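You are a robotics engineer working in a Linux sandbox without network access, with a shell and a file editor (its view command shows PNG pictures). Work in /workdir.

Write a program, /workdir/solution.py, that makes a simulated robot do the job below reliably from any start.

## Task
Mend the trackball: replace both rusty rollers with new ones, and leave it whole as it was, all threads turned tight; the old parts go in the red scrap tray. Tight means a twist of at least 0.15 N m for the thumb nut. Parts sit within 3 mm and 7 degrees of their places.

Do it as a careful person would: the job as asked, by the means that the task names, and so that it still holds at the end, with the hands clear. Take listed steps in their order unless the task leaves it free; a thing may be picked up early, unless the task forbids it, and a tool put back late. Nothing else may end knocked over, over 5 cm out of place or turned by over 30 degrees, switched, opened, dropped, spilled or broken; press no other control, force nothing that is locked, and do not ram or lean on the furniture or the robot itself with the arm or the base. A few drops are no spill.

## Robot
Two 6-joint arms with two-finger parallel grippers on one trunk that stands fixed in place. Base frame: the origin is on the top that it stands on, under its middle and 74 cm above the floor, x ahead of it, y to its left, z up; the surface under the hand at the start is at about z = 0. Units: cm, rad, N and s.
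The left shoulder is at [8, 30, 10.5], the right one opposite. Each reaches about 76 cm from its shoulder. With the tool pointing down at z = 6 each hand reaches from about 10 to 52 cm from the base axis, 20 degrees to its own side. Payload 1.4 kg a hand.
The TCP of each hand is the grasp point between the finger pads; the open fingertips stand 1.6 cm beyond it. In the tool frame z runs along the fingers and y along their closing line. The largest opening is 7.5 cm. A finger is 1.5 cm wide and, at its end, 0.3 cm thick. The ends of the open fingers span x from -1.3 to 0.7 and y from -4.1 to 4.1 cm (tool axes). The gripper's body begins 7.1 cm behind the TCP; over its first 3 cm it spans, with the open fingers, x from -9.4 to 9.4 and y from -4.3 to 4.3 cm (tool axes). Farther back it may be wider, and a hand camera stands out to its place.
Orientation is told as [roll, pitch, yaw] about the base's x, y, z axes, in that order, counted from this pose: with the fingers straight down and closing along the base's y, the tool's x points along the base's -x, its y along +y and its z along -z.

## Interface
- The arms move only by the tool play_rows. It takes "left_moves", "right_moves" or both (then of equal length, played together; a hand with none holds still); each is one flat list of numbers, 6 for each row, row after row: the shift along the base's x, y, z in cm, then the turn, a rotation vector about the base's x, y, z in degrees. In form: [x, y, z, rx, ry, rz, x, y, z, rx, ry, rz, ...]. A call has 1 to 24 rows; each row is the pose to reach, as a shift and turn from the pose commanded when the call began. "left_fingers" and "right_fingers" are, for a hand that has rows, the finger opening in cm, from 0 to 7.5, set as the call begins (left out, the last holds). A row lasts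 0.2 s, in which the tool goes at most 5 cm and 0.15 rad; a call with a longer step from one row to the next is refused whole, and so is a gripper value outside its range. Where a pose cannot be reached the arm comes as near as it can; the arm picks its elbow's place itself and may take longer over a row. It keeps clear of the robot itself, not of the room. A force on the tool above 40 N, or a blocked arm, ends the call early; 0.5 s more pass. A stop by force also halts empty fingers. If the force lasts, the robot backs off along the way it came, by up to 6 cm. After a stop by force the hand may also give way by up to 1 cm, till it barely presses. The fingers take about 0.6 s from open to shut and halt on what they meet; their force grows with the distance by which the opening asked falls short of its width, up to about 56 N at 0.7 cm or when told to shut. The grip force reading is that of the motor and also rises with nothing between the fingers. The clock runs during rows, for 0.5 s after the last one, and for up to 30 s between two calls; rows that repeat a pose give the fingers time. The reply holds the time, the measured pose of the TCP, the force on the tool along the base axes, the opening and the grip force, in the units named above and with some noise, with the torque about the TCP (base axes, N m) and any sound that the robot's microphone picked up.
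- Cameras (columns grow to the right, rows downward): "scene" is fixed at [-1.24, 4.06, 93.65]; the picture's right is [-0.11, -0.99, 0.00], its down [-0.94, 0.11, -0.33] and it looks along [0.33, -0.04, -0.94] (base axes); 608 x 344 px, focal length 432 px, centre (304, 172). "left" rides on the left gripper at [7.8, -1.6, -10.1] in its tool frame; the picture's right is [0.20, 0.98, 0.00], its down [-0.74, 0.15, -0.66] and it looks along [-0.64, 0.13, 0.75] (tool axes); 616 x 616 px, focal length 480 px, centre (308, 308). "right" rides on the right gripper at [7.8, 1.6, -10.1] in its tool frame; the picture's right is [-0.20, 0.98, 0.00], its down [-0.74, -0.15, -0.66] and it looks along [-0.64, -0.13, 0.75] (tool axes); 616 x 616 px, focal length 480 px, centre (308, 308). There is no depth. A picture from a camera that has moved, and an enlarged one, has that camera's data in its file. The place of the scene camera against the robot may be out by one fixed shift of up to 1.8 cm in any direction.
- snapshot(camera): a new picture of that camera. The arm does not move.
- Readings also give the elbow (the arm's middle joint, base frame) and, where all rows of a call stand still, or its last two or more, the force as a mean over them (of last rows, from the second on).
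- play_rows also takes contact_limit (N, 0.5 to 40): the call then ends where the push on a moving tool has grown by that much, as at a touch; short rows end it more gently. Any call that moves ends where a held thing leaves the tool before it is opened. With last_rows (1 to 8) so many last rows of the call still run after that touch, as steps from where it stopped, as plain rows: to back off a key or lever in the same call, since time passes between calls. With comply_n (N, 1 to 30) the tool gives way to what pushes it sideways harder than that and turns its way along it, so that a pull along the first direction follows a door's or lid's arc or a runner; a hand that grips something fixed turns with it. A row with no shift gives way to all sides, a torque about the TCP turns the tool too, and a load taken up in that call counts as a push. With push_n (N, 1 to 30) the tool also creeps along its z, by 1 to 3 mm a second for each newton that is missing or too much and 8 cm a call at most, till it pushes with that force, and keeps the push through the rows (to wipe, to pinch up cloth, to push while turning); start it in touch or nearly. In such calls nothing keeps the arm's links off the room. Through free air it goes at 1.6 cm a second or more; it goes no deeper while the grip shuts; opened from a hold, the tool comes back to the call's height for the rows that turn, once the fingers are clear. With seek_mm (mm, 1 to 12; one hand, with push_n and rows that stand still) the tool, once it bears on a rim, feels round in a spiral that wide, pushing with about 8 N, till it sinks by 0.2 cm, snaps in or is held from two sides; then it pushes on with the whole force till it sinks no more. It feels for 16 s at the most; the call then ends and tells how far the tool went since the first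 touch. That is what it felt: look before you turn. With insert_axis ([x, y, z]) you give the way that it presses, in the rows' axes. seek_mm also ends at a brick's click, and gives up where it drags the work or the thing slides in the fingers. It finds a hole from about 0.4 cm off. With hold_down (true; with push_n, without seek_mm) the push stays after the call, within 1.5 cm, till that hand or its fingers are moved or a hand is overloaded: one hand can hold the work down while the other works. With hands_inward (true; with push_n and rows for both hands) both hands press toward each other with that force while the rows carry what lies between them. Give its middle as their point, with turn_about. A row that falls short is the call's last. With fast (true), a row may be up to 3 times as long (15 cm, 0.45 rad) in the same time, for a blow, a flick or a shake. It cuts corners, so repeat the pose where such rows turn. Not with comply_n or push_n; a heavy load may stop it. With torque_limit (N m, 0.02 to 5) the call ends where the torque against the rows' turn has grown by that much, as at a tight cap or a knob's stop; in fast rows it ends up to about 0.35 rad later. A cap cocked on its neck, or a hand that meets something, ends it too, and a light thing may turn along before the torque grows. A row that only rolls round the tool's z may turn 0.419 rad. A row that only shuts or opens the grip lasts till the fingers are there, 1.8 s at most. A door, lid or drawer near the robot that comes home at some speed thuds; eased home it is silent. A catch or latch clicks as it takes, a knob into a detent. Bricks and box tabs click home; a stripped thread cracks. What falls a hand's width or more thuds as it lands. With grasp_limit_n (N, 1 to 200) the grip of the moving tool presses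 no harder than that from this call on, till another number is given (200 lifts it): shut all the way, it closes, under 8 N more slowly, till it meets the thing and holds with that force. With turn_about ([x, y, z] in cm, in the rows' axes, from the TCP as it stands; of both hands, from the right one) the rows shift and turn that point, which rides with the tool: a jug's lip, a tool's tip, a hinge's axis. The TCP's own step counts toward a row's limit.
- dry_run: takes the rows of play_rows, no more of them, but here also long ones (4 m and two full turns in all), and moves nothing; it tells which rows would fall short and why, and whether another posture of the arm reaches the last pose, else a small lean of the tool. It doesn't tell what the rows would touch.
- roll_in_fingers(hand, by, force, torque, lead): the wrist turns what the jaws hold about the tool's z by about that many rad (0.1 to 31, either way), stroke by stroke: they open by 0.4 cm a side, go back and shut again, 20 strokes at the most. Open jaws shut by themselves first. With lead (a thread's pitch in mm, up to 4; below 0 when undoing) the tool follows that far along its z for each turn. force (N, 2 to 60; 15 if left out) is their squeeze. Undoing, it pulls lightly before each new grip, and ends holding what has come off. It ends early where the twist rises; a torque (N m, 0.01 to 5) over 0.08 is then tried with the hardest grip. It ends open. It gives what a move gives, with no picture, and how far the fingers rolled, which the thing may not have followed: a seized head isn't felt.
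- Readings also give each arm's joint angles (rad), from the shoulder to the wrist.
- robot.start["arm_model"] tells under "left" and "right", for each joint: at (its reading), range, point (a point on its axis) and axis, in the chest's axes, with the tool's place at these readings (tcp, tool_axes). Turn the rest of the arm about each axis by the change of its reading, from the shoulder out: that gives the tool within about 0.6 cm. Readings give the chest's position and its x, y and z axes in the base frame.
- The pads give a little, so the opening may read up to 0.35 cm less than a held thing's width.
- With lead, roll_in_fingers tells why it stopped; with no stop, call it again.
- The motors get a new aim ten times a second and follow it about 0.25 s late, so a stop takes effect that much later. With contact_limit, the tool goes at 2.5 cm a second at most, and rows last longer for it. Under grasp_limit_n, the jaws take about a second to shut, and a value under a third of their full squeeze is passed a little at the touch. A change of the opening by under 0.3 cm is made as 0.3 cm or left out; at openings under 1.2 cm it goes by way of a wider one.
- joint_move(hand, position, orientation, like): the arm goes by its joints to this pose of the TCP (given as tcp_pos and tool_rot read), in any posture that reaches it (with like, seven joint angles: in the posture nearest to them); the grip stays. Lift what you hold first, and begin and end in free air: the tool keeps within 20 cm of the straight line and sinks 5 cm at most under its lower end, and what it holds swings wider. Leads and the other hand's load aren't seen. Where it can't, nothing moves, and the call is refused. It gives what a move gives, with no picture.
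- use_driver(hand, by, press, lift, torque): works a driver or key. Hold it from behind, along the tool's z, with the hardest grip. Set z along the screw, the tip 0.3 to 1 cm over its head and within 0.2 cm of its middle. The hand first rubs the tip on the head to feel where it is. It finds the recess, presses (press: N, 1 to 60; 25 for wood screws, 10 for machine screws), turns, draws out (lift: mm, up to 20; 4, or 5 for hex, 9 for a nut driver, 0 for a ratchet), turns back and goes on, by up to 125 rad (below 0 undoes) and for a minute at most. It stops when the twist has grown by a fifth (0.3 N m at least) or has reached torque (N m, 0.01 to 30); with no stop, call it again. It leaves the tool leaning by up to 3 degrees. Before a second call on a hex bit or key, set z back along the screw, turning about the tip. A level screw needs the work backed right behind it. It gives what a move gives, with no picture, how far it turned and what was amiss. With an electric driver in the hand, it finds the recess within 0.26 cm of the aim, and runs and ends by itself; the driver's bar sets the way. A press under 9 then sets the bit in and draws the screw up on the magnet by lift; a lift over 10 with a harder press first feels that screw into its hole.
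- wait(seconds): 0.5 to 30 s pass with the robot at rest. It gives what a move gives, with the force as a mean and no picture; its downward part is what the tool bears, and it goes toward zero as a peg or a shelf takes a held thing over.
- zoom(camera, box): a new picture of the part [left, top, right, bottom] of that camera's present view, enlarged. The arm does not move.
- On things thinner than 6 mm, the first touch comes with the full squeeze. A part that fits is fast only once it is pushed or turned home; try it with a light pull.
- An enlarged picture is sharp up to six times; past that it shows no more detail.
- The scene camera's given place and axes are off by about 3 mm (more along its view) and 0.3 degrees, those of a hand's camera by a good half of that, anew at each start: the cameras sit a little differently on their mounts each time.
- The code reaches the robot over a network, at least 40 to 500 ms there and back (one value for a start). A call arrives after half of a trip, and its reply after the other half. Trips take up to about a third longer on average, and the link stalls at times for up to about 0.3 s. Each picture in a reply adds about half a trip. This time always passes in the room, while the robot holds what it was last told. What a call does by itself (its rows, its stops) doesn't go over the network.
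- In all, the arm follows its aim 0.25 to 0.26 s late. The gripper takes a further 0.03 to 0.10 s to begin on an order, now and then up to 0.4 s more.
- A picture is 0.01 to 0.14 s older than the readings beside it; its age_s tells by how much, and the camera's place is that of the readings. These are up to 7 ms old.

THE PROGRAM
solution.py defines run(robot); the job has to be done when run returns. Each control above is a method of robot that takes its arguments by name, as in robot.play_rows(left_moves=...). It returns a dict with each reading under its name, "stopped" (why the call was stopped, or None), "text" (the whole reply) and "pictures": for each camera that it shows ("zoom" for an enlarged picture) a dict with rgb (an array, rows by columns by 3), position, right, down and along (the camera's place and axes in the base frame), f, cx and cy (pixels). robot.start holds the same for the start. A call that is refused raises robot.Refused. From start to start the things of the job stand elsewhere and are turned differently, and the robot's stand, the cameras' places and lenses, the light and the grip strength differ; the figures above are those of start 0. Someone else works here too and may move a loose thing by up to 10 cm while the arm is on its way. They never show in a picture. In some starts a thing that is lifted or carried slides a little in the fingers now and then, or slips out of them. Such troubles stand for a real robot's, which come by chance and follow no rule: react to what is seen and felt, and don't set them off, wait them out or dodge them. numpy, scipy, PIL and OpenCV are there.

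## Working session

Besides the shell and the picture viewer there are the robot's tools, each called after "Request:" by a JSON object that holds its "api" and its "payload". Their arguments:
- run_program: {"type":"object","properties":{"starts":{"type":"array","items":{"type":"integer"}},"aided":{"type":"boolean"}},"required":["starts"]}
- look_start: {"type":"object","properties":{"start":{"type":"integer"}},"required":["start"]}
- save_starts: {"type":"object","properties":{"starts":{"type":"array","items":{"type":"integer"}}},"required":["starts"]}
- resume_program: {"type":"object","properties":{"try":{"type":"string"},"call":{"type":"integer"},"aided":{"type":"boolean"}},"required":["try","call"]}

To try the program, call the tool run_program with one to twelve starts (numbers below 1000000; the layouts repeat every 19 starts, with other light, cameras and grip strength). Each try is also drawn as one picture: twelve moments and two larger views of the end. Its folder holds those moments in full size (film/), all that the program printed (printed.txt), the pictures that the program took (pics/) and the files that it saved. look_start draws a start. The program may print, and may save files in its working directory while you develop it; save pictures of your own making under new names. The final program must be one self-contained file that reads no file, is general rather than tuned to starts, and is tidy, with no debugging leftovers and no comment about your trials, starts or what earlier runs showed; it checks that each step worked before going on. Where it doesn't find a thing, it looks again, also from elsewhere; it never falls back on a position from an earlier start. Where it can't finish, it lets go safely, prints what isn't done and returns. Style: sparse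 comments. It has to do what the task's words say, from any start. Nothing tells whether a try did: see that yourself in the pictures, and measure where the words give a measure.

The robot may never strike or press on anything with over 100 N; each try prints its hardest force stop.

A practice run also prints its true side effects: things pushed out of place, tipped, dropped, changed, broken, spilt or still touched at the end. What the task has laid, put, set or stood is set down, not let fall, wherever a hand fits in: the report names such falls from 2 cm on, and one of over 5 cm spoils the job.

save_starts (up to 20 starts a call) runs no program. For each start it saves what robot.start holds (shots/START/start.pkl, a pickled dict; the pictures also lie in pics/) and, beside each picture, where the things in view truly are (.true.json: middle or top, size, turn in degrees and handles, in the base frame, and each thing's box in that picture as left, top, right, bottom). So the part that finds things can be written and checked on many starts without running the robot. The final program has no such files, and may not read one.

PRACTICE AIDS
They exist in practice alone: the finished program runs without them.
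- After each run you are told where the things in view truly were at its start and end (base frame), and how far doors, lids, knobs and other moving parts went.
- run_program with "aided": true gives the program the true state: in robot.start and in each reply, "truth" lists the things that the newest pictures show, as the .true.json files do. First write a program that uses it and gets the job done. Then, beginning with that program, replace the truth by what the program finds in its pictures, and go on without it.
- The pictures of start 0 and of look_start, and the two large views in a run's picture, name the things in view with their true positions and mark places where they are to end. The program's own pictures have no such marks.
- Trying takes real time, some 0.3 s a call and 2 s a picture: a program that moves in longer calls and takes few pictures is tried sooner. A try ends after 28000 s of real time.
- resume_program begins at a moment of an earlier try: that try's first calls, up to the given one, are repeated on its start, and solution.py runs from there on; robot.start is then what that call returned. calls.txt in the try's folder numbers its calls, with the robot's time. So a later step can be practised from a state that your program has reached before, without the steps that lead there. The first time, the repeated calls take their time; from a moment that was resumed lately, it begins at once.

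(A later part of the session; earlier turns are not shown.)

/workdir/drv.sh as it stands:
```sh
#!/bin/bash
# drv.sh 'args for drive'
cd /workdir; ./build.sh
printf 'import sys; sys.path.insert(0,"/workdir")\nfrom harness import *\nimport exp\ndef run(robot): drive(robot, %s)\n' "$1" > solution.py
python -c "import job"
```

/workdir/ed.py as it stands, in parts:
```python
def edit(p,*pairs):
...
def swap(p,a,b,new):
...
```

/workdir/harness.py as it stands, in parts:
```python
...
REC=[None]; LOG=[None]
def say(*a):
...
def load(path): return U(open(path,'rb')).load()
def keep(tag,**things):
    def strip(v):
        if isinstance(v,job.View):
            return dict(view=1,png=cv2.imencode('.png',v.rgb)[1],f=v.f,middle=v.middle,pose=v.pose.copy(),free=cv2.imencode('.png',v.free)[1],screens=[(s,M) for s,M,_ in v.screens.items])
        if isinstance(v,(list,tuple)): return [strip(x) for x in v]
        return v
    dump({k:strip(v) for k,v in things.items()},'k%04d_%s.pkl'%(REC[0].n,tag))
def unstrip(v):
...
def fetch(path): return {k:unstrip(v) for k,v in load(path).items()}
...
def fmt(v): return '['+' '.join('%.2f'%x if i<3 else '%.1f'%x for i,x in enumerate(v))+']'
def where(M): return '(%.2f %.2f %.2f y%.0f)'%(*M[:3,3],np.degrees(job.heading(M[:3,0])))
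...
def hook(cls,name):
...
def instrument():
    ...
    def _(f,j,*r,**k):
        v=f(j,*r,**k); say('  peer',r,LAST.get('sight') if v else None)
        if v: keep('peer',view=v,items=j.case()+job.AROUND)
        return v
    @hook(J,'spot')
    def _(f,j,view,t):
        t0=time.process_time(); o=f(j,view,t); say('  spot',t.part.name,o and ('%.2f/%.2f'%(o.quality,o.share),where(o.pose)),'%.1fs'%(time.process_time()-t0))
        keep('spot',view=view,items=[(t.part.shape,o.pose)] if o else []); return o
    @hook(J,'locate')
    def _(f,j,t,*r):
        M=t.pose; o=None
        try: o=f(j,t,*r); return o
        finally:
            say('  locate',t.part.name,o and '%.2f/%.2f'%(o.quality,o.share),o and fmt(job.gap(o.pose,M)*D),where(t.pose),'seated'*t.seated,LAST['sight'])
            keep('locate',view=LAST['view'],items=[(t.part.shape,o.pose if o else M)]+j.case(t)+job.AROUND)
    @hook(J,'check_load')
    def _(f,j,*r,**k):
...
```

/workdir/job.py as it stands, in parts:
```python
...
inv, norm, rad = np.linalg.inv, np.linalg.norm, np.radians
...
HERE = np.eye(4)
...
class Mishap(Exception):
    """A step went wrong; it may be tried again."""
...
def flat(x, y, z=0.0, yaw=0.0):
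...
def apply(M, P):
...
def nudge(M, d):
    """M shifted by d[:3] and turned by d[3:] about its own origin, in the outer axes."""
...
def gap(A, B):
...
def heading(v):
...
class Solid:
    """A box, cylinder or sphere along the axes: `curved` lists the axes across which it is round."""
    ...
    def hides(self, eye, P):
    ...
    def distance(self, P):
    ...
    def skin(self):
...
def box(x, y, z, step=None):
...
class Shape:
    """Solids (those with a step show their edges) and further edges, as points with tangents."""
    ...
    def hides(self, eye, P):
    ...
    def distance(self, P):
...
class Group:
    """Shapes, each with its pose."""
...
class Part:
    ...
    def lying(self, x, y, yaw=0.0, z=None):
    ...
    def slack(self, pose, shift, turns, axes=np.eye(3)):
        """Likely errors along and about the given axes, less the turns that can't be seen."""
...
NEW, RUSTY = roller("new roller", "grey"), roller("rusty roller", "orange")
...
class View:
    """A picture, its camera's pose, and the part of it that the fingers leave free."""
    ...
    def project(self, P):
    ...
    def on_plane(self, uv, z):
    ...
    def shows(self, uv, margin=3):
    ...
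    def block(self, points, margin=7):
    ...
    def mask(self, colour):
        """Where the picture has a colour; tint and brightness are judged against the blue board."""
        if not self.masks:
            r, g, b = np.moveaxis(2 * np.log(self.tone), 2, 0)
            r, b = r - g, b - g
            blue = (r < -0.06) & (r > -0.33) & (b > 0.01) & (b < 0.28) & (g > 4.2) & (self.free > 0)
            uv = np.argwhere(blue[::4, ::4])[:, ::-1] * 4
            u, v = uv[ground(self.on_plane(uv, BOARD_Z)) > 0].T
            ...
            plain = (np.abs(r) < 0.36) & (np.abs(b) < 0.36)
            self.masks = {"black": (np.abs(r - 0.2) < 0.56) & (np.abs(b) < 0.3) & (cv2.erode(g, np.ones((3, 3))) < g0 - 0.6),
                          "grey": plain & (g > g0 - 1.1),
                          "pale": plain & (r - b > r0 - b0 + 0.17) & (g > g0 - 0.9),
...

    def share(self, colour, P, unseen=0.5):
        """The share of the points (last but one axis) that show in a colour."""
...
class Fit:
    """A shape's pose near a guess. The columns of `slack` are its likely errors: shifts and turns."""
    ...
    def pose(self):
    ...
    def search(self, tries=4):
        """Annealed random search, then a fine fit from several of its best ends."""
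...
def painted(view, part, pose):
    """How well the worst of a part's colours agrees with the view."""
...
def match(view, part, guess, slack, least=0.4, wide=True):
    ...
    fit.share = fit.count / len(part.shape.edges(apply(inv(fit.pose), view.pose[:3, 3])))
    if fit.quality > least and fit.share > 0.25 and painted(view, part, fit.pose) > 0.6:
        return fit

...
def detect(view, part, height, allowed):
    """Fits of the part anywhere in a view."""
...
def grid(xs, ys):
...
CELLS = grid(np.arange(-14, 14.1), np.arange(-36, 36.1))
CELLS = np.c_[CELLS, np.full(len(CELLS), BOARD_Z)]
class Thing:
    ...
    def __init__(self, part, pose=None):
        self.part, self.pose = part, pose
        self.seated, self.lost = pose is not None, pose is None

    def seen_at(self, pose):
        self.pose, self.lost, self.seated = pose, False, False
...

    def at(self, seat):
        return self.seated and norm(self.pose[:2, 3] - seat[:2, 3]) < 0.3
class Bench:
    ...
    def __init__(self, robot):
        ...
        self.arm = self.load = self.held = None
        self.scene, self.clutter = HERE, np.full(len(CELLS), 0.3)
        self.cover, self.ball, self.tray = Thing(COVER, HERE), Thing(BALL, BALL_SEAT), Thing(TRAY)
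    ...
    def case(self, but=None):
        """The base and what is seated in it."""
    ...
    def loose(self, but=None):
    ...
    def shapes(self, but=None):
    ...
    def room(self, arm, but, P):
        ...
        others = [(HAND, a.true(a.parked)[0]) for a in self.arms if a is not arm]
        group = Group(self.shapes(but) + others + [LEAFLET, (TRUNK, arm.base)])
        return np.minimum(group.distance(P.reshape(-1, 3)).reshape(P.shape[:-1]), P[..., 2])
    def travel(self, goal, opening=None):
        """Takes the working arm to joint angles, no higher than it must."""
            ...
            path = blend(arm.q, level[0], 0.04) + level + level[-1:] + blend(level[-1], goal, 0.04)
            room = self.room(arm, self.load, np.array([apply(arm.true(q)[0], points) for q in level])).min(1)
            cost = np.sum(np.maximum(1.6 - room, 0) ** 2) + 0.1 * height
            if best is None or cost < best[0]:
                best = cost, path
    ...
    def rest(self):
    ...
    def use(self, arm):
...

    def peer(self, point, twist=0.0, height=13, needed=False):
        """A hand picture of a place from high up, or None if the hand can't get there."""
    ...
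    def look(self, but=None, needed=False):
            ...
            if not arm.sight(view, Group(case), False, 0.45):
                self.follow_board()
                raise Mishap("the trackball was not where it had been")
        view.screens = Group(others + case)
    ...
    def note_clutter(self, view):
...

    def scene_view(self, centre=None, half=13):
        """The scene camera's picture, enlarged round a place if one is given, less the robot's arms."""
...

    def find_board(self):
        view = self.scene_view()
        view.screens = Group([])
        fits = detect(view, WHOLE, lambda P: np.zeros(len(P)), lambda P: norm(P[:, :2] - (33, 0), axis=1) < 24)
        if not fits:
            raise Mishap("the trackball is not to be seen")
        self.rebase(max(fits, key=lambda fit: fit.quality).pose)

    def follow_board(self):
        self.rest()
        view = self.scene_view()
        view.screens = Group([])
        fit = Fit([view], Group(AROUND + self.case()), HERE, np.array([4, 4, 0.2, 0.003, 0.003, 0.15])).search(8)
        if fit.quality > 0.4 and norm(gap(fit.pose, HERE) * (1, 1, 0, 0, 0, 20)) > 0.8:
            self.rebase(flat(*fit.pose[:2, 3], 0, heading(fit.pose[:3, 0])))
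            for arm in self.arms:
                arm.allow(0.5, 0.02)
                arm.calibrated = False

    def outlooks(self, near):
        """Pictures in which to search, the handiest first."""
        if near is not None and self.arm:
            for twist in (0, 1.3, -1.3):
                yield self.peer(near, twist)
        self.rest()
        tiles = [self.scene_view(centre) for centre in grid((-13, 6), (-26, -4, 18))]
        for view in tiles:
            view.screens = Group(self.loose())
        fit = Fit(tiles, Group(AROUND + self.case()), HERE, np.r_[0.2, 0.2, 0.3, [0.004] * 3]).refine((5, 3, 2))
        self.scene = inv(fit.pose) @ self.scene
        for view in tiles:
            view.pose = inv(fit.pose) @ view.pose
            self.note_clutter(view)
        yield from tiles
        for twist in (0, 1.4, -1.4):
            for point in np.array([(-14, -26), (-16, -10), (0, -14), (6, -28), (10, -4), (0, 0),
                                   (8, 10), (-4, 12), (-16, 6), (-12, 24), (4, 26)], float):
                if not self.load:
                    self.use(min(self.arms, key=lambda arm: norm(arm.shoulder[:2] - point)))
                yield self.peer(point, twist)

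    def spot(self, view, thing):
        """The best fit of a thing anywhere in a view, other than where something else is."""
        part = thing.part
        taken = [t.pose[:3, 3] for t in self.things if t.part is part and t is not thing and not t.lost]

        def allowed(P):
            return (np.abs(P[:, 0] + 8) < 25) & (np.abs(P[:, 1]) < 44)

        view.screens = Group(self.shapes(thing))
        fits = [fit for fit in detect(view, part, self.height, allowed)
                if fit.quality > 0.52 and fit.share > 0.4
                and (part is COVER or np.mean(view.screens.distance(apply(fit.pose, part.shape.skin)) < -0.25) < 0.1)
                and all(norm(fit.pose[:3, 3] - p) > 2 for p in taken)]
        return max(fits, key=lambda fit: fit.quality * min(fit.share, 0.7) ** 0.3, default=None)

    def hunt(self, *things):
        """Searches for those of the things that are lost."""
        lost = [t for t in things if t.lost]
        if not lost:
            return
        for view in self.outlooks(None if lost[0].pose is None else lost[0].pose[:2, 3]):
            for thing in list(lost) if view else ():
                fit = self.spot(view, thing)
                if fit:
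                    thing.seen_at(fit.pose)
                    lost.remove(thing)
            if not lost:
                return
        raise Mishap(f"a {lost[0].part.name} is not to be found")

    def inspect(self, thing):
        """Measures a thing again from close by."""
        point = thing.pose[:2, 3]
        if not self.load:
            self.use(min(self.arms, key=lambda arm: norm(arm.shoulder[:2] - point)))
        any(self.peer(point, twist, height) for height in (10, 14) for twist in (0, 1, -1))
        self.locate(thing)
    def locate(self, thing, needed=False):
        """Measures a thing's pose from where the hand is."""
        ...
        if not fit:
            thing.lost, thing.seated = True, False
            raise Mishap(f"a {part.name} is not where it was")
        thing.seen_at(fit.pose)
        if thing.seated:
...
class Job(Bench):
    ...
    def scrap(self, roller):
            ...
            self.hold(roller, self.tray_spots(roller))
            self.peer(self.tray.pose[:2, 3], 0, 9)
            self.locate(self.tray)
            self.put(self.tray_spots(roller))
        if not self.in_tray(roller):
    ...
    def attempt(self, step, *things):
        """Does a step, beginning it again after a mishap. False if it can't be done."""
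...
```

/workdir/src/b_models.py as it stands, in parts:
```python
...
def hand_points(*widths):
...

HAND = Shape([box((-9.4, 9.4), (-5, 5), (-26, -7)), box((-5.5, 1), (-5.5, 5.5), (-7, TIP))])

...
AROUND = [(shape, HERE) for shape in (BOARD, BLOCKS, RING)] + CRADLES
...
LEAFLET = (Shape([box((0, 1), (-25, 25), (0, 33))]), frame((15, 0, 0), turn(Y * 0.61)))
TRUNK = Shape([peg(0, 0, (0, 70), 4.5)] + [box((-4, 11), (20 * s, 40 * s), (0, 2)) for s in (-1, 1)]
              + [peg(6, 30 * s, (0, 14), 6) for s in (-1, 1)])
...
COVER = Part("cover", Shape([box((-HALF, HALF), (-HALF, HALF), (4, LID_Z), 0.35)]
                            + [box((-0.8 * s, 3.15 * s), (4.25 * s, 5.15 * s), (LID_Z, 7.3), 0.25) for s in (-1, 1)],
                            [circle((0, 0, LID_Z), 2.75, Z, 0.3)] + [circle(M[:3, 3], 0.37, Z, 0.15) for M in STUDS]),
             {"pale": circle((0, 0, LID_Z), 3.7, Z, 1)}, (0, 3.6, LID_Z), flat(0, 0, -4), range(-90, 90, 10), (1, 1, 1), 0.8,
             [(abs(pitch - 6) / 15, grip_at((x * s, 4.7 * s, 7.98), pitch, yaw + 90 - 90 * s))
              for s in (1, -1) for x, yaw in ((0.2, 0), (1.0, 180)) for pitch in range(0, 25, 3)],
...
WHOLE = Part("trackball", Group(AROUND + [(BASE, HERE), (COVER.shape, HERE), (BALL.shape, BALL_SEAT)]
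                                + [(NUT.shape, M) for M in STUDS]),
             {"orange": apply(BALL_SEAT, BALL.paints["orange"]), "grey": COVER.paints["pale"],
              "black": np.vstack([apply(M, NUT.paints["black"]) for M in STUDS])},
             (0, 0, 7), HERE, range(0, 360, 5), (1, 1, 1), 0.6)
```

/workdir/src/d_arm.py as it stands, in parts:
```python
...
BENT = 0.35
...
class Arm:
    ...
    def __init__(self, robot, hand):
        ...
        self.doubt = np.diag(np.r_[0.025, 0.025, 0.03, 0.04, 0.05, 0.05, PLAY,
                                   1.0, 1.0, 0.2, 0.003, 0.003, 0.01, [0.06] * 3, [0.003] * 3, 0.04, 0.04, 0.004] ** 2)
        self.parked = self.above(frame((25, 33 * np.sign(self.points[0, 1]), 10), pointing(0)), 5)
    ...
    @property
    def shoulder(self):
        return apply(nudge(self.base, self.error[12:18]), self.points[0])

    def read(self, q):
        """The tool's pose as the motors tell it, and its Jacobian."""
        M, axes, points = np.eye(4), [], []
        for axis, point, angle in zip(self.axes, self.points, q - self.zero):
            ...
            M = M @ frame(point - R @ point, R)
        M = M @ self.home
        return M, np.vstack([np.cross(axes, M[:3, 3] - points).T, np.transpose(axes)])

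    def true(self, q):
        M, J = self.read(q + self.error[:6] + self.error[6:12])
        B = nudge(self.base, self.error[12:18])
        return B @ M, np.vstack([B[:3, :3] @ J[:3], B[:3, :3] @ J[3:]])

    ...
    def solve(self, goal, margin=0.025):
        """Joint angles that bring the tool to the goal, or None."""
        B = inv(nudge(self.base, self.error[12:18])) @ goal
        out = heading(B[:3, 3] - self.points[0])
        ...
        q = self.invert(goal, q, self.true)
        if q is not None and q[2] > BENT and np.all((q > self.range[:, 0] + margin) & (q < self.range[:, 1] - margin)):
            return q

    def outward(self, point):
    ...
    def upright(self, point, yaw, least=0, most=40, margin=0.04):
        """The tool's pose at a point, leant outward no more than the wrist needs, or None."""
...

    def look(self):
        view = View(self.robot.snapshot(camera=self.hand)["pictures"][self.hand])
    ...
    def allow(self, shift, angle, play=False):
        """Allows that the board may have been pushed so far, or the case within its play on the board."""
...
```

View /workdir/v/a.png

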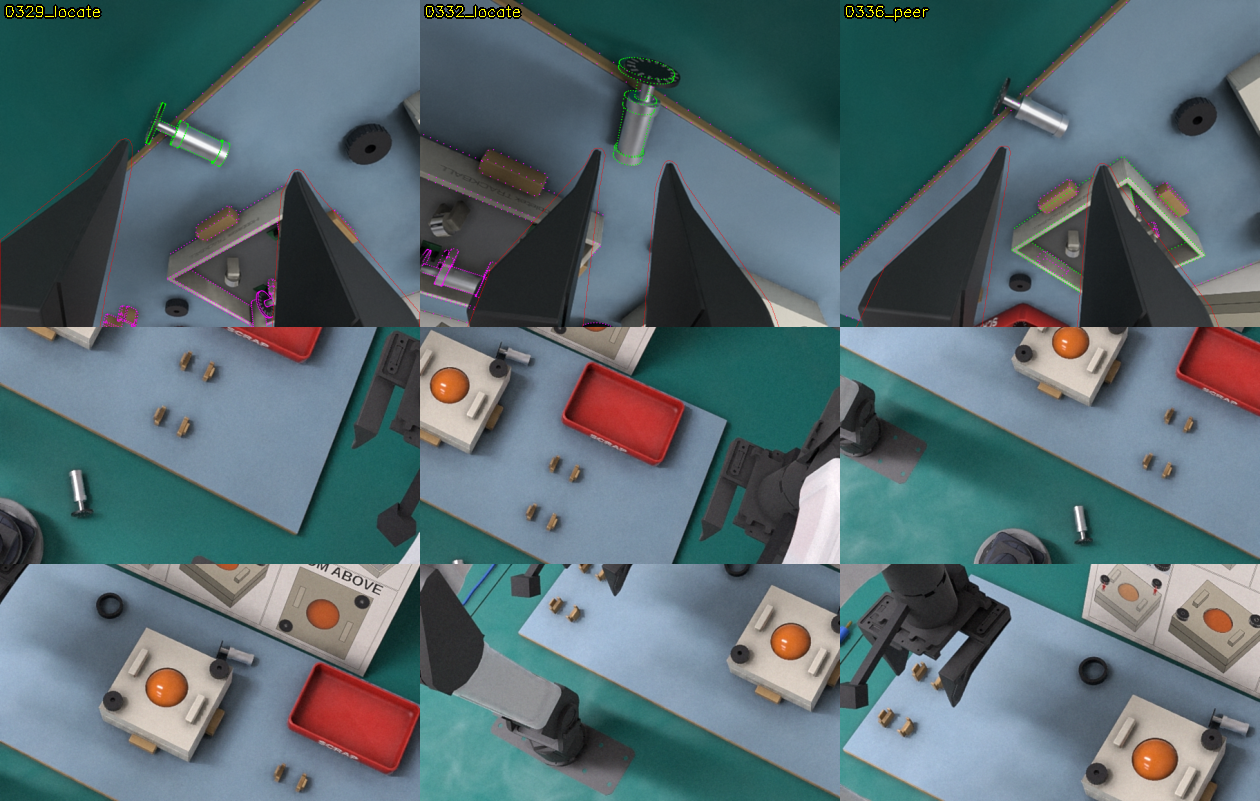

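```bash
cd /workdir; cat > t7.py <<'E'
from harness import *
from job import *
import glob,re
def stats(v,part,pose):
    out=[]
    lg=2*np.log(v.tone); r,g,b=np.moveaxis(lg,2,0)
    for c,P in part.paints.items():
        P=apply(pose,P[~part.shape.hides(apply(inv(pose),v.pose[:3,3]),P)]); uv=v.project(P); uv=uv[v.shows(uv)]
        if len(uv)<2: continue
        i=np.rint(uv).astype(int); L=lg[i[:,1],i[:,0]]; m=np.median(L,0)
        out.append('%s r%.2f b%.2f g%.2f s%.1f'%(c[:3],m[0]-m[1],m[2]-m[1],m[1],v.share(c,P)))
    return ' | '.join(out)
def go(v,guess,tag):
    v.screens=Group([])
    fit=Fit([v],NEW.shape,guess,NEW.slack(guess,(0.6,0.6,0.35),np.array([.2,.2,.5])/3)).search()
    lg=2*np.log(v.tone); T=np.median(lg[lg[...,0]-lg[...,1]<-0.36],0)
    print(tag,'%.2f'%fit.quality,where(fit.pose),stats(v,NEW,fit.pose),'table r%.2f b%.2f g%.2f'%(T[0]-T[1],T[2]-T[1],T[1]))
for n in (329,332,338):
    d=fetch('runs/021_start47/k%04d_locate.pkl'%n); go(d['view'],d['items'][0][1],n)
for f in sorted(glob.glob('runs/021_start40/k00*_peer.pkl')):
    v=fetch(f)['view']; p=np.array([9.3-31.3,-5.4-7.6,1])
    if v.shows(v.project(p)): print(f,v.project(p))
import json
for n in (4,6):
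    J=json.load(open('runs/021_start40/pics/%03d_zoom.json'%n)); J['rgb']=cv2.imread('runs/021_start40/pics/%03d_zoom.png'%n)[...,::-1].copy(); v=View(J)
    j=load('runs/021_start40/cp_03.pkl')[1][1]; v.pose=j.scene@v.pose
    s=v.rgb.shape[1]/420; uv=np.array([[82,180],[242,212]][n==6])*s; P=v.on_plane(uv,1.3); Q=v.on_plane(np.array([[76,147],[238,182]][n==6])*s,0.8)
    M=NEW.lying(0,0,heading(Q-P),0); M[:3,3]=P-M[:3,:3]@NEW.key; go(v,M,n)
E
python t7.py
```

```text
329 0.60 (-13.36 4.33 2.06 y21) bla r-0.21 b0.01 g4.13 s0.9 | gre r-0.07 b0.08 g4.80 s1.0 table r-1.13 b-0.04 g4.42
332 0.68 (-13.46 4.38 2.17 y18) bla r-0.48 b0.01 g3.42 s0.0 | gre r-0.06 b0.07 g4.75 s1.0 table r-0.90 b-0.04 g4.36
338 0.68 (-13.46 4.39 2.17 y18) bla r-0.48 b0.00 g3.38 s0.0 | gre r-0.08 b0.06 g4.75 s1.0 table r-0.91 b-0.04 g4.33
runs/021_start40/k0017_peer.pkl [602.59 179.78]
runs/021_start40/k0019_peer.pkl [412.46  49.52]
4 0.58 (-21.49 -12.52 0.95 y38) bla r-0.46 b-0.00 g3.91 s0.1 | gre r-0.07 b0.03 g4.90 s0.8 table r-0.87 b-0.03 g4.66
6 0.55 (-21.48 -12.51 0.96 y38) bla r-0.51 b-0.01 g3.92 s0.4 | gre r-0.07 b0.01 g4.87 s0.9 table r-0.75 b-0.02 g4.74
```

```bash
cd /workdir; python - <<'E'
from ed import *
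edit('src/b_models.py',('''TRUNK = Shape(''','''WALL = (Shape([box((-50, 50), (-60, -52), (0, 70))]), HERE)
TRUNK = Shape('''),('(0, 0, 7), HERE, range(0, 360, 5), (1, 1, 1), 0.6)','(0, 0, 7), HERE, range(-45, 46, 5), (1, 1, 1), 0.8)'))
edit('src/c_view.py',('''            self.masks = {"black": (np.abs(r - 0.2) < 0.56) & (np.abs(b) < 0.3) & (cv2.erode(g, np.ones((3, 3))) < g0 - 0.6),
''','''            dark = np.full(g.shape, g0 - 0.6)
            for tinted in (r > 0.76, r < -0.36):  # the tray and the table lend black things their colour
                dark[tinted] = np.median(np.r_[g[tinted], g0]) - 0.5
            self.masks = {"black": (np.abs(b) < 0.3) & (cv2.erode(g, np.ones((3, 3))) < dark),
'''),('fit.share > 0.25 and painted(view, part, fit.pose) > 0.6:','fit.share > 0.25 and (fit.quality > 0.66 or painted(view, part, fit.pose) > 0.6):'))
edit('src/d_arm.py',('1.0, 1.0, 0.2, 0.003, 0.003, 0.01,','2.0, 2.0, 0.2, 0.003, 0.003, 0.05,'),
('''    def shoulder(self):
        return apply(nudge(self.base, self.error[12:18]), self.points[0])

    def read(self, q):
        """The tool's pose as the motors tell it, and its Jacobian."""
        M, axes, points''','''    def stand(self):
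        return nudge(self.base, self.error[12:18])

    @property
    def shoulder(self):
        return apply(self.stand, self.points[0])

    def chain(self, q):
        M, axes, points'''),('''        M = M @ self.home
        return M, np.vstack''','''        return M @ self.home, axes, points

    def joints(self, q):
        return apply(self.stand, self.chain(q)[2])

    def elbow_room(self, q):
        return WALL[0].distance(self.joints(q)[2:3])[0] - 5.5

    def read(self, q):
        """The tool's pose as the motors tell it, and its Jacobian."""
        M, axes, points = self.chain(q)
        return M, np.vstack'''),('        B = nudge(self.base, self.error[12:18])\n','        B = self.stand\n'),
('inv(nudge(self.base, self.error[12:18])) @ goal','inv(self.stand) @ goal'),
('''        if q is not None and q[2] > BENT and np.all((q > self.range[:, 0] + margin) & (q < self.range[:, 1] - margin)):
            return q
''','''        if q is None or q[2] < BENT or self.elbow_room(q) < 2.5:
            return None
        return q if np.all((q > self.range[:, 0] + margin) & (q < self.range[:, 1] - margin)) else None
'''))
edit('src/e_bench.py',('self.scene, self.clutter = HERE, np.full(len(CELLS), 0.3)','self.clutter = np.full(len(CELLS), 0.3)'),
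('[LEAFLET, (TRUNK, arm.base)]','[LEAFLET, WALL, (TRUNK, arm.stand)]'),
('''for q in level])).min(1)
''','''for q in level])).min(1)
            room = np.minimum(room, [arm.elbow_room(q) for q in level])
'''),
('''        self.seated, self.lost = pose is not None, pose is None
''','''        self.seated, self.lost = pose is not None, pose is None
        self.missed = []
'''),
('''                self.follow_board()
''','''                for each in self.arms:
                    each.allow(3, 0.08)
                    each.calibrated = False
'''),
('''            thing.lost, thing.seated = True, False
''','''            thing.lost, thing.seated = True, False
            thing.missed.append(guess[:3, 3])
'''))
swap('src/e_bench.py','    def peer(self','    def look(self','''    def hover(self, point, twist, height):
        """Takes the hand to where its camera looks down on a place. False if it can't get there."""
        arm = self.arm
        out = arm.outward(point)
        for back in (3, 6, 9, 0, -3):
            goal = arm.upright(np.r_[point - back * flat(0, 0, 0, out)[:2, 0], height], out + twist, 4)
            if goal is not None and self.room(arm, self.load, apply(goal, hand_points(arm.width))).min() > 2.5:
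                self.travel(arm.solve(goal))
                return True
        return False

    def peer(self, point, twist=0.0, height=13, needed=False):
        return self.look(needed=needed) if self.hover(point, twist, height) else None

''')
swap('src/e_bench.py','    def scene_view(self','    def spot(self','''    def find_board(self):
        """Looks down on the bench with either hand till the trackball shows."""
        for arm in self.arms:
            self.rest()
            self.arm = arm
            for x, y in ((33, 3), (33, 16), (33, -10), (22, 3)):
                for each in self.arms:
                    each.base = flat(-x, -y)
                if not self.hover((0, 0), 0, 18):
                    continue
                fits = detect(arm.look(), WHOLE, lambda P: np.zeros(len(P)), lambda P: norm(P[:, :2], axis=1) < 14)
                if fits:
                    pose = max(fits, key=lambda fit: fit.quality).pose
                    arm.base = inv(flat(*pose[:2, 3], 0, heading(pose[:3, 0]))) @ arm.base
                    self.use(arm)
                    for each in self.arms:
                        each.base = each.base if each is arm else arm.stand
                    return
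        raise Mishap("the trackball is not to be seen")

    def scene_views(self):
        """Enlarged pictures of the bench from the scene camera, lined up on the trackball, less the arms."""
        whole, views = View(self.robot.start["pictures"]["scene"]), []
        whole.pose = self.arm.stand @ whole.pose
        for centre in grid((-13, 6), (-26, -4, 18)):
            uv = whole.project(np.c_[centre + 13 * grid((-1, 1), (-1, 1)), [2] * 4])
            corners = np.r_[np.clip(uv.min(0), 0, whole.size - 20), np.clip(uv.max(0), 20, whole.size)]
            view = View(self.robot.zoom(camera="scene", box=[int(c) for c in corners])["pictures"]["zoom"])
            view.pose, view.screens = self.arm.stand @ view.pose, Group(self.loose())
            for arm in self.arms:
                joints = arm.joints(arm.q)
                for link in zip(joints, joints[1:]):
                    view.block(np.vstack([joint + LINK.skin() for joint in link]), 1)
                for solid in HAND.solids:
                    view.block(apply(arm.tool, solid.skin()), 1)
            views.append(view)
        fit = Fit(views, Group(AROUND + self.case()), HERE, np.r_[1.5, 1.5, 1.0, 0.005, 0.005, 0.03]).search()
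        for view in views:
            view.pose = inv(fit.pose) @ view.pose
            self.note_clutter(view)
        return views

    def outlooks(self, near):
        """Pictures in which to search, the handiest first."""
        if near is not None:
            for twist in (0, 1.3, -1.3):
                yield self.peer(near, twist)
        self.rest()
        yield from self.scene_views()
        for twist in (0, 1.4, -1.4):
            for point in np.array([(-14, -26), (-20, -12), (0, -14), (6, -28), (10, -4), (0, 0),
                                   (8, 10), (-4, 12), (-18, 4), (-12, 24), (4, 26)], float):
                if not self.load:
                    self.use(min(self.arms, key=lambda arm: norm(arm.shoulder[:2] - point)))
                yield self.peer(point, twist)

''')
swap('src/e_bench.py','    def spot(self','    def inspect(self','''    def spot(self, view, thing):
        """The best fit of a thing anywhere in a view, other than where something else is."""
        part = thing.part
        taken = [t.pose[:3, 3] for t in self.things if t.part is part and t is not thing and not t.lost]

        def allowed(P):
            return (np.abs(P[:, 0] + 8) < 25) & (np.abs(P[:, 1]) < 44)

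        view.screens = Group(self.shapes(thing))
        fits = [fit for fit in detect(view, part, self.height, allowed)
                if fit.quality > 0.5 and fit.share > 0.4
                and (part is COVER or np.mean(view.screens.distance(apply(fit.pose, part.shape.skin)) < -0.25) < 0.1)
                and all(norm(fit.pose[:3, 3] - p) > 2 for p in taken)]
        return max(fits, key=thing.trust, default=None)

    def hunt(self, *things):
        """Searches for those of the things that are lost; the longer it takes, the less sure a find need be."""
        finds = {thing: [] for thing in things if thing.lost}
        if not finds:
            return
        last = next(iter(finds)).pose
        for count, view in enumerate(self.outlooks(None if last is None else last[:2, 3])):
            for thing in list(finds):
                finds[thing].append(view and self.spot(view, thing))
                taken = [t.pose[:3, 3] for t in self.things if t.part is thing.part and not t.lost]
                fits = [fit for fit in finds[thing] if fit and all(norm(fit.pose[:3, 3] - p) > 2 for p in taken)]
                best = max(fits, key=thing.trust, default=None)
                if best and thing.trust(best) > 0.58 - 0.008 * count:
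                    thing.seen_at(best.pose)
                    del finds[thing]
            if not finds:
                return
        raise Mishap(f"a {next(iter(finds)).part.name} is not to be found")

''')
edit('src/e_bench.py',('''    def at(self, seat):''','''    def trust(self, fit):
        """How far a fit is to be believed: less if little of it shows, or where the thing has been missed before."""
        missed = sum(norm(fit.pose[:3, 3] - p) < 1.5 for p in self.missed)
        return fit.quality * min(fit.share / 0.7, 1) ** 0.3 - 0.06 * missed

    def at(self, seat):'''))
edit('src/a_geom.py',('''HAND = Shape(''','''LINK = Solid((0, 0, 0), [4.5] * 3, (0, 1, 2))
HAND = Shape('''))
edit('src/f_job.py',('''            self.peer(self.tray.pose[:2, 3], 0, 9)
            self.locate(self.tray)
''','''            self.inspect(self.tray)
'''))
edit('src/e_bench.py',("any(self.peer(point, twist, height) for height in (10, 14) for twist in (0, 1, -1))","any(self.hover(point, twist, height) for height in (10, 14) for twist in (0, 1, -1))"))
edit('harness.py',("def keep(tag,**things):","SEQ=[0]\ndef keep(tag,**things):"),("'k%04d_%s.pkl'%(REC[0].n,tag))","'k%04d_%s.pkl'%(REC[0].n,tag))"),
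("        keep('spot',view=view,","        SEQ[0]+=1; keep('spot%03d'%SEQ[0],view=view,"),
("    @hook(J,'locate')","""    @hook(job,'detect')
    def _(f,view,part,*r):
        o=f(view,part,*r)
        if part is job.WHOLE:
            say('  board',[('%.2f/%.2f'%(x.quality,x.share),fmt(job.gap(x.pose,job.HERE)*D)) for x in o]); keep('board',view=view,items=[(job.Group([(job.BASE,job.HERE),(job.COVER.shape,job.HERE)]),x.pose) for x in o[:1]])
        return o
    @hook(J,'scene_views')
    def _(f,j):
        t0=time.process_time(); o=f(j); P=job.View(j.robot.start['pictures']['scene']).pose
        say('  scene shift',fmt(job.gap(o[0].pose,j.arm.stand@P)*D),'origin in base',job.inv(j.arm.stand)[:3,3],'by scene',(P@job.inv(o[0].pose))[:3,3],'%.1fs'%(time.process_time()-t0)); return o
    @hook(J,'locate')"""))
E
cat > exp.py <<'E'
from harness import *
from job import *
def survey(j):
    say('FOUND',[(t.part.name,apply(inv(j.arm.stand),t.pose[:3,3])) for t in j.new+[j.tray]])
    for t in j.new+[j.tray]:
        j.attempt(lambda:(j.hunt(t),j.inspect(t)))
    print([np.round(apply(inv(j.arms[0].stand),t.pose[:3,3]),1).tolist() for t in j.new+[j.tray]])
E
./drv.sh "until=3, after=exp.survey"
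```

```text
Traceback (most recent call last):
  File "<stdin>", line 176, in <module>
  File "/workdir/ed.py", line 4, in edit
    assert s.count(a)==1,(p,a,s.count(a))
           ^^^^^^^^^^^^^
AssertionError: ('/workdir/src/a_geom.py', 'HAND = Shape(', 0)
```

Request:
{"api": "run_program", "payload": {"starts": [44,45,40,47,127,129]}}

```text
start 44: the program ran to its end; ended at 23 s after 12 calls; force stops 0; side effects: none; picture: runs/026_start44/film.png
truly, at the start (base frame, cm): new roller middle [18.9, 14.4, 2.4], turned 143.0 degrees; new roller middle [24.6, -14.8, 2.5], turned -76.0 degrees; ball middle [31.3, 7.6, 4.9], turned -90.0 degrees; trackball cover middle [31.3, 7.6, 5.7], turned -90.0 degrees; thumb nut middle [26.3, 12.6, 6.9], turned -90.0 degrees; thumb nut middle [36.3, 2.6, 6.9], turned -90.0 degrees; red scrap tray top [39.8, -15.4, 1.8], turned 90.0 degrees; scrap tray middle [39.8, -15.4, 2.7], turned -90.0 degrees; trackball base middle [31.3, 7.6, 4.2], turned -90.0 degrees; trackball project board middle [31.3, 7.6, 1.6], turned -90.0 degrees; trackball leaflet middle [56.7, 8.5, 13.3], turned -90.0 degrees; monitor plug middle [30.1, 55.3, 0.6], turned -90.0 degrees; monitor plug middle [30.1, 59.5, 0.6], turned -90.0 degrees; patch lead middle [20.5, 57.5, 0.3]; phono plug middle [29.8, 62.3, 0.6], turned -90.0 degrees
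truly, at the end (base frame, cm): new roller middle [24.6, -14.8, 2.5], turned -76.0 degrees; ball middle [31.3, 7.6, 4.9], turned -90.0 degrees; trackball cover middle [31.3, 7.6, 5.7], turned -90.0 degrees; thumb nut middle [26.3, 12.6, 6.9], turned -90.0 degrees; thumb nut middle [36.3, 2.6, 6.9], turned -90.0 degrees; rusty roller middle [34.7, 6.9, 3.6], turned -90.0 degrees; red scrap tray top [39.8, -15.4, 1.8], turned 90.0 degrees; scrap tray middle [39.8, -15.4, 2.7], turned -90.0 degrees; monitor plug middle [30.1, 55.3, 0.6], turned -90.0 degrees; trackball base middle [31.3, 7.6, 4.2], turned -90.0 degrees; patch lead middle [20.5, 57.5, 0.3]; trackball project board middle [31.3, 7.6, 1.6], turned -90.0 degrees; monitor plug middle [30.1, 59.5, 0.6], turned -90.0 degrees; phono plug middle [29.8, 62.3, 0.6], turned -90.0 degrees; trackball leaflet middle [56.7, 8.5, 13.3], turned -90.0 degrees
/job.py", line 1145, in outlooks
    yield from self.scene_views()
               ~~~~~~~~~~~~~~~~^^
  File "/workdir/job.py", line 1129, in scene_views
    view.block(np.vstack([joint + LINK.skin() for joint in link]), 1)
                                  ^^^^
NameError: name 'LINK' is not defined

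end step 2 calls 12 sim 23 wall 21 cpu 3

start 45: the program ran to its end; ended at 24 s after 12 calls; force stops 0; side effects: none; picture: runs/026_start45/film.png
truly, at the start (base frame, cm): new roller middle [18.7, 6.8, 2.4], turned 152.0 degrees; new roller middle [21.2, 14.5, 2.4], turned 106.0 degrees; ball middle [31.3, 7.6, 4.9], turned -90.0 degrees; trackball cover middle [31.3, 7.6, 5.7], turned -90.0 degrees; thumb nut middle [26.3, 12.6, 6.9], turned -90.0 degrees; thumb nut middle [36.3, 2.6, 6.9], turned -90.0 degrees; red scrap tray top [39.8, -15.4, 1.8], turned 90.0 degrees; scrap tray middle [39.8, -15.4, 2.7], turned -90.0 degrees; trackball base middle [31.3, 7.6, 4.2], turned -90.0 degrees; trackball project board middle [31.3, 7.6, 1.6], turned -90.0 degrees; trackball leaflet middle [57.2, 6.4, 13.3], turned -89.0 degrees
truly, at the end (base frame, cm): new roller middle [18.7, 6.8, 2.4], turned 152.0 degrees; new roller middle [21.2, 14.5, 2.4], turned 106.0 degrees; ball middle [31.3, 7.6, 4.9], turned -90.0 degrees; trackball cover middle [31.3, 7.6, 5.7], turned -90.0 degrees; thumb nut middle [26.3, 12.6, 6.9], turned -90.0 degrees; thumb nut middle [36.3, 2.6, 6.9], turned -90.0 degrees; rusty roller middle [34.7, 6.9, 3.6], turned -90.0 degrees; red scrap tray top [39.8, -15.4, 1.8], turned 90.0 degrees; scrap tray middle [39.8, -15.4, 2.7], turned -90.0 degrees; trackball base middle [31.3, 7.6, 4.2], turned -90.0 degrees; trackball project board middle [31.3, 7.6, 1.6], turned -90.0 degrees; trackball leaflet middle [57.2, 6.4, 13.3], turned -89.0 degrees
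/job.py", line 1145, in outlooks
    yield from self.scene_views()
               ~~~~~~~~~~~~~~~~^^
  File "/workdir/job.py", line 1129, in scene_views
    view.block(np.vstack([joint + LINK.skin() for joint in link]), 1)
                                  ^^^^
NameError: name 'LINK' is not defined

end step 2 calls 12 sim 24 wall 22 cpu 3

start 40: the program ran to its end; ended at 23 s after 12 calls; force stops 0; side effects: none; picture: runs/026_start40/film.png
truly, at the start (base frame, cm): new roller middle [41.2, 2.3, 2.4], turned 99.0 degrees; new roller middle [9.3, -5.4, 1.1], turned -143.0 degrees; ball middle [31.3, 7.6, 4.9], turned -90.0 degrees; trackball cover middle [31.3, 7.6, 5.7], turned -90.0 degrees; thumb nut middle [26.3, 12.6, 6.9], turned -90.0 degrees; thumb nut middle [36.3, 2.6, 6.9], turned -90.0 degrees; red scrap tray top [39.8, -15.4, 1.8], turned 90.0 degrees; scrap tray middle [39.8, -15.4, 2.7], turned -90.0 degrees; trackball base middle [31.3, 7.6, 4.2], turned -90.0 degrees; trackball project board middle [31.3, 7.6, 1.6], turned -90.0 degrees; trackball leaflet middle [56.8, 6.5, 13.3], turned -91.0 degrees; patch lead middle [20.5, 57.5, 0.3]; phono plug middle [29.8, 66.5, 0.6], turned -90.0 degrees; patch lead middle [20.5, 64.4, 0.3]
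truly, at the end (base frame, cm): new roller middle [41.2, 2.3, 2.4], turned 99.0 degrees; new roller middle [9.3, -5.4, 1.1], turned -143.0 degrees; ball middle [31.3, 7.6, 4.9], turned -90.0 degrees; trackball cover middle [31.3, 7.6, 5.7], turned -90.0 degrees; thumb nut middle [26.3, 12.6, 6.9], turned -90.0 degrees; thumb nut middle [36.3, 2.6, 6.9], turned -90.0 degrees; rusty roller middle [34.7, 6.9, 3.6], turned -90.0 degrees; red scrap tray top [39.8, -15.4, 1.8], turned 90.0 degrees; scrap tray middle [39.8, -15.4, 2.7], turned -90.0 degrees; monitor plug middle [30.1, 55.3, 0.6], turned -90.0 degrees; patch lead middle [20.5, 57.5, 0.3]; trackball base middle [31.3, 7.6, 4.2], turned -90.0 degrees; trackball project board middle [31.3, 7.6, 1.6], turned -90.0 degrees; trackball leaflet middle [56.8, 6.5, 13.3], turned -91.0 degrees
/job.py", line 1145, in outlooks
    yield from self.scene_views()
               ~~~~~~~~~~~~~~~~^^
  File "/workdir/job.py", line 1129, in scene_views
    view.block(np.vstack([joint + LINK.skin() for joint in link]), 1)
                                  ^^^^
NameError: name 'LINK' is not defined

end step 2 calls 12 sim 23 wall 21 cpu 3

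start 47: the program ran to its end; ended at 32 s after 14 calls; force stops 0; side effects: none; picture: runs/026_start47/film.png
truly, at the start (base frame, cm): new roller middle [24.2, -10.1, 2.5], turned -133.0 degrees; new roller middle [17.2, 11.8, 2.2], turned -162.0 degrees; ball middle [31.3, 7.6, 4.9], turned -90.0 degrees; trackball cover middle [31.3, 7.6, 5.7], turned -90.0 degrees; thumb nut middle [26.3, 12.6, 6.9], turned -90.0 degrees; thumb nut middle [36.3, 2.6, 6.9], turned -90.0 degrees; red scrap tray top [39.8, -15.4, 1.8], turned 90.0 degrees; scrap tray middle [39.8, -15.4, 2.7], turned -90.0 degrees; trackball base middle [31.3, 7.6, 4.2], turned -90.0 degrees; trackball project board middle [31.3, 7.6, 1.6], turned -90.0 degrees; trackball leaflet middle [56.3, 7.6, 13.3], turned -90.0 degrees; monitor plug middle [30.1, 59.5, 0.6], turned -90.0 degrees; patch lead middle [20.5, 57.5, 0.3]; phono plug middle [29.8, 62.3, 0.6], turned -90.0 degrees; phono plug middle [29.8, 66.5, 0.6], turned -90.0 degrees; patch lead middle [20.5, 64.4, 0.3]
truly, at the end (base frame, cm): new roller middle [24.2, -10.1, 2.5], turned -133.0 degrees; new roller middle [17.2, 11.8, 2.2], turned -162.0 degrees; ball middle [31.3, 7.6, 4.9], turned -90.0 degrees; trackball cover middle [31.3, 7.6, 5.7], turned -90.0 degrees; thumb nut middle [26.3, 12.6, 6.9], turned -90.0 degrees; thumb nut middle [36.3, 2.6, 6.9], turned -90.0 degrees; rusty roller middle [34.7, 6.9, 3.6], turned -90.0 degrees; red scrap tray top [39.8, -15.4, 1.8], turned 90.0 degrees; scrap tray middle [39.8, -15.4, 2.7], turned -90.0 degrees; trackball base middle [31.3, 7.6, 4.2], turned -90.0 degrees; trackball project board middle [31.3, 7.6, 1.6], turned -90.0 degrees; phono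 plug middle [29.8, 62.3, 0.6], turned -90.0 degrees; patch lead middle [20.5, 64.4, 0.3]; phono plug middle [29.8, 66.5, 0.6], turned -90.0 degrees; trackball leaflet middle [56.3, 7.6, 13.3], turned -90.0 degrees
/job.py", line 1145, in outlooks
    yield from self.scene_views()
               ~~~~~~~~~~~~~~~~^^
  File "/workdir/job.py", line 1129, in scene_views
    view.block(np.vstack([joint + LINK.skin() for joint in link]), 1)
                                  ^^^^
NameError: name 'LINK' is not defined

end step 2 calls 14 sim 31 wall 28 cpu 4

start 127: the program ran to its end; ended at 28 s after 12 calls; force stops 0; side effects: none; picture: runs/026_start127/film.png
truly, at the start (base frame, cm): ball middle [36.3, 7.6, 4.9], turned -90.0 degrees; trackball cover middle [36.3, 7.6, 5.7], turned -90.0 degrees; thumb nut middle [31.3, 12.6, 6.9], turned -90.0 degrees; thumb nut middle [41.3, 2.6, 6.9], turned -90.0 degrees; red scrap tray top [44.8, -15.4, 1.8], turned 90.0 degrees; scrap tray middle [44.8, -15.4, 2.7], turned -90.0 degrees; trackball base middle [36.3, 7.6, 4.2], turned -90.0 degrees; trackball project board middle [36.3, 7.6, 1.6], turned -90.0 degrees; monitor plug middle [35.1, 55.3, 0.6], turned -90.0 degrees; trackball leaflet middle [61.3, 7.6, 13.3], turned -90.0 degrees; monitor plug middle [35.1, 59.5, 0.6], turned -90.0 degrees; patch lead middle [25.5, 57.5, 0.3]; phono plug middle [34.8, 62.3, 0.6], turned -90.0 degrees; phono plug middle [34.8, 66.5, 0.6], turned -90.0 degrees; patch lead middle [25.5, 64.4, 0.3]
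truly, at the end (base frame, cm): new roller middle [19.4, -7.4, 1.7], turned -138.0 degrees; new roller middle [24.2, -17.9, 2.4], turned -14.0 degrees; ball middle [36.3, 7.6, 4.9], turned -90.0 degrees; trackball cover middle [36.3, 7.6, 5.7], turned -90.0 degrees; thumb nut middle [31.3, 12.6, 6.9], turned -90.0 degrees; thumb nut middle [41.3, 2.6, 6.9], turned -90.0 degrees; rusty roller middle [39.7, 6.9, 3.6], turned -90.0 degrees; red scrap tray top [44.8, -15.4, 1.8], turned 90.0 degrees; monitor plug middle [35.1, 55.3, 0.6], turned -90.0 degrees; patch lead middle [25.5, 57.5, 0.3]; scrap tray middle [44.8, -15.4, 2.7], turned -90.0 degrees; trackball base middle [36.3, 7.6, 4.2], turned -90.0 degrees; monitor plug middle [35.1, 59.5, 0.6], turned -90.0 degrees; trackball project board middle [36.3, 7.6, 1.6], turned -90.0 degrees; phono plug middle [34.8, 62.3, 0.6], turned -90.0 degrees; patch lead middle [25.5, 64.4, 0.3]
/job.py", line 1145, in outlooks
    yield from self.scene_views()
               ~~~~~~~~~~~~~~~~^^
  File "/workdir/job.py", line 1129, in scene_views
    view.block(np.vstack([joint + LINK.skin() for joint in link]), 1)
                                  ^^^^
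NameError: name 'LINK' is not defined

end step 2 calls 12 sim 28 wall 25 cpu 3

start 129: the program ran to its end; ended at 23 s after 12 calls; force stops 0; side effects: none; picture: runs/026_start129/film.png
truly, at the start (base frame, cm): new roller middle [32.9, 18.6, 2.4], turned -33.0 degrees; ball middle [31.3, 7.6, 4.9], turned -90.0 degrees; trackball cover middle [31.3, 7.6, 5.7], turned -90.0 degrees; thumb nut middle [26.3, 12.6, 6.9], turned -90.0 degrees; thumb nut middle [36.3, 2.6, 6.9], turned -90.0 degrees; red scrap tray top [39.8, -15.4, 1.8], turned 90.0 degrees; scrap tray middle [39.8, -15.4, 2.7], turned -90.0 degrees; trackball base middle [31.3, 7.6, 4.2], turned -90.0 degrees; trackball project board middle [31.3, 7.6, 1.6], turned -90.0 degrees; trackball leaflet middle [56.9, 8.9, 13.3], turned -90.0 degrees
truly, at the end (base frame, cm): new roller middle [32.9, 18.6, 2.4], turned -33.0 degrees; ball middle [31.3, 7.6, 4.9], turned -90.0 degrees; trackball cover middle [31.3, 7.6, 5.7], turned -90.0 degrees; thumb nut middle [26.3, 12.6, 6.9], turned -90.0 degrees; thumb nut middle [36.3, 2.6, 6.9], turned -90.0 degrees; rusty roller middle [34.7, 6.9, 3.6], turned -90.0 degrees; red scrap tray top [39.8, -15.4, 1.8], turned 90.0 degrees; scrap tray middle [39.8, -15.4, 2.7], turned -90.0 degrees; trackball base middle [31.3, 7.6, 4.2], turned -90.0 degrees; trackball project board middle [31.3, 7.6, 1.6], turned -90.0 degrees; trackball leaflet middle [56.9, 8.9, 13.3], turned -90.0 degrees
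/job.py", line 1145, in outlooks
    yield from self.scene_views()
               ~~~~~~~~~~~~~~~~^^
  File "/workdir/job.py", line 1129, in scene_views
    view.block(np.vstack([joint + LINK.skin() for joint in link]), 1)
                                  ^^^^
NameError: name 'LINK' is not defined

end step 2 calls 12 sim 23 wall 20 cpu 3
```

```bash
cd /workdir; python - <<'E'
from ed import *
edit('src/b_models.py',('''HAND = Shape(''','''LINK = Solid((0, 0, 0), [4.5] * 3, (0, 1, 2))
HAND = Shape('''))
edit('src/f_job.py',('''            self.peer(self.tray.pose[:2, 3], 0, 9)
            self.locate(self.tray)
''','''            self.inspect(self.tray)
'''))
edit('src/e_bench.py',("any(self.peer(point, twist, height) for height in (10, 14) for twist in (0, 1, -1))","any(self.hover(point, twist, height) for height in (10, 14) for twist in (0, 1, -1))"))
edit('harness.py',("def keep(tag,**things):","SEQ=[0]\ndef keep(tag,**things):"),
("        keep('spot',view=view,","        SEQ[0]+=1; keep('spot%03d'%SEQ[0],view=view,"),
("    @hook(J,'locate')","""    @hook(job,'detect')
    def _(f,view,part,*r):
        o=f(view,part,*r)
        if part is job.WHOLE:
            say('  board',[('%.2f/%.2f'%(x.quality,x.share),fmt(job.gap(x.pose,job.HERE)*D)) for x in o]); keep('board',view=view,items=[(job.Group([(job.BASE,job.HERE),(job.COVER.shape,job.HERE)]),x.pose) for x in o[:1]])
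        return o
    @hook(J,'scene_views')
    def _(f,j):
        t0=time.process_time(); o=f(j); P=job.View(j.robot.start['pictures']['scene']).pose
        say('  scene shift',fmt(job.gap(o[0].pose,j.arm.stand@P)*D),'origin in base',job.inv(j.arm.stand)[:3,3],'by scene',(P@job.inv(o[0].pose))[:3,3],'%.1fs'%(time.process_time()-t0)); return o
    @hook(J,'locate')"""))
E
./drv.sh "until=3, after=exp.survey"; python -m pyflakes job.py 2>/dev/null; grep -hE "travel|peer" runs/026_start4[47]/trace.txt | cut -c1-160
```

```text
#3   travel left (-2.03 2.31 18.10 y-45 l8) 3.6s
#5   travel left (-2.11 1.95 16.13 y-42 l4) 2.9s
#6   peer ((0, 0), 0, 16) case 0.68/620[-0.03 -0.06 -0.03 -0.6 0.4 -0.3] ar 0.61/268[0.01 -0.01 0.00 0.0 0.1 0.0]
#7   travel left (-2.18 2.02 13.93 y3 l4) 3.5s
#8   peer ((0, 0), 0.8, 14) case 0.67/497[-0.03 0.01 0.03 0.0 -0.0 -0.1] ar -
#9   travel left (-2.27 1.94 13.84 y-88 l4) 4.0s
#10   peer ((0, 0), -0.8, 14) case 0.65/561[0.13 0.08 -0.04 0.0 -0.0 0.4] ar 0.60/236[0.00 0.00 -0.00 -0.0 0.0 0.0]
#11   travel left (-5.88 25.10 14.89 y-1 l1) 4.0s
#3   travel left (-2.02 2.08 17.90 y-45 l8) 3.9s
#5   travel left (-2.27 1.24 17.87 y-27 l4) 3.5s
#7   travel left (-2.52 2.28 15.79 y-43 l4) 4.1s
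#8   peer ((0, 0), 0, 16) case 0.70/639[-0.36 -0.29 0.02 0.5 -2.2 0.2] ar 0.62/275[-0.00 -0.01 -0.01 0.1 -0.0 0.0]
#9   travel left (-2.30 2.05 14.09 y5 l4) 4.4s
#10   peer ((0, 0), 0.8, 14) case 0.68/507[-0.02 -0.12 0.00 -0.0 0.0 -0.3] ar -
#11   travel left (-2.34 2.03 14.00 y-87 l4) 5.0s
#12   peer ((0, 0), -0.8, 14) case 0.66/553[-0.04 0.04 -0.03 0.0 0.1 0.2] ar 0.56/237[-0.01 0.00 -0.00 -0.0 -0.0 0.0]
#13   travel left (-6.17 25.62 15.09 y-1 l2) 4.9s
```

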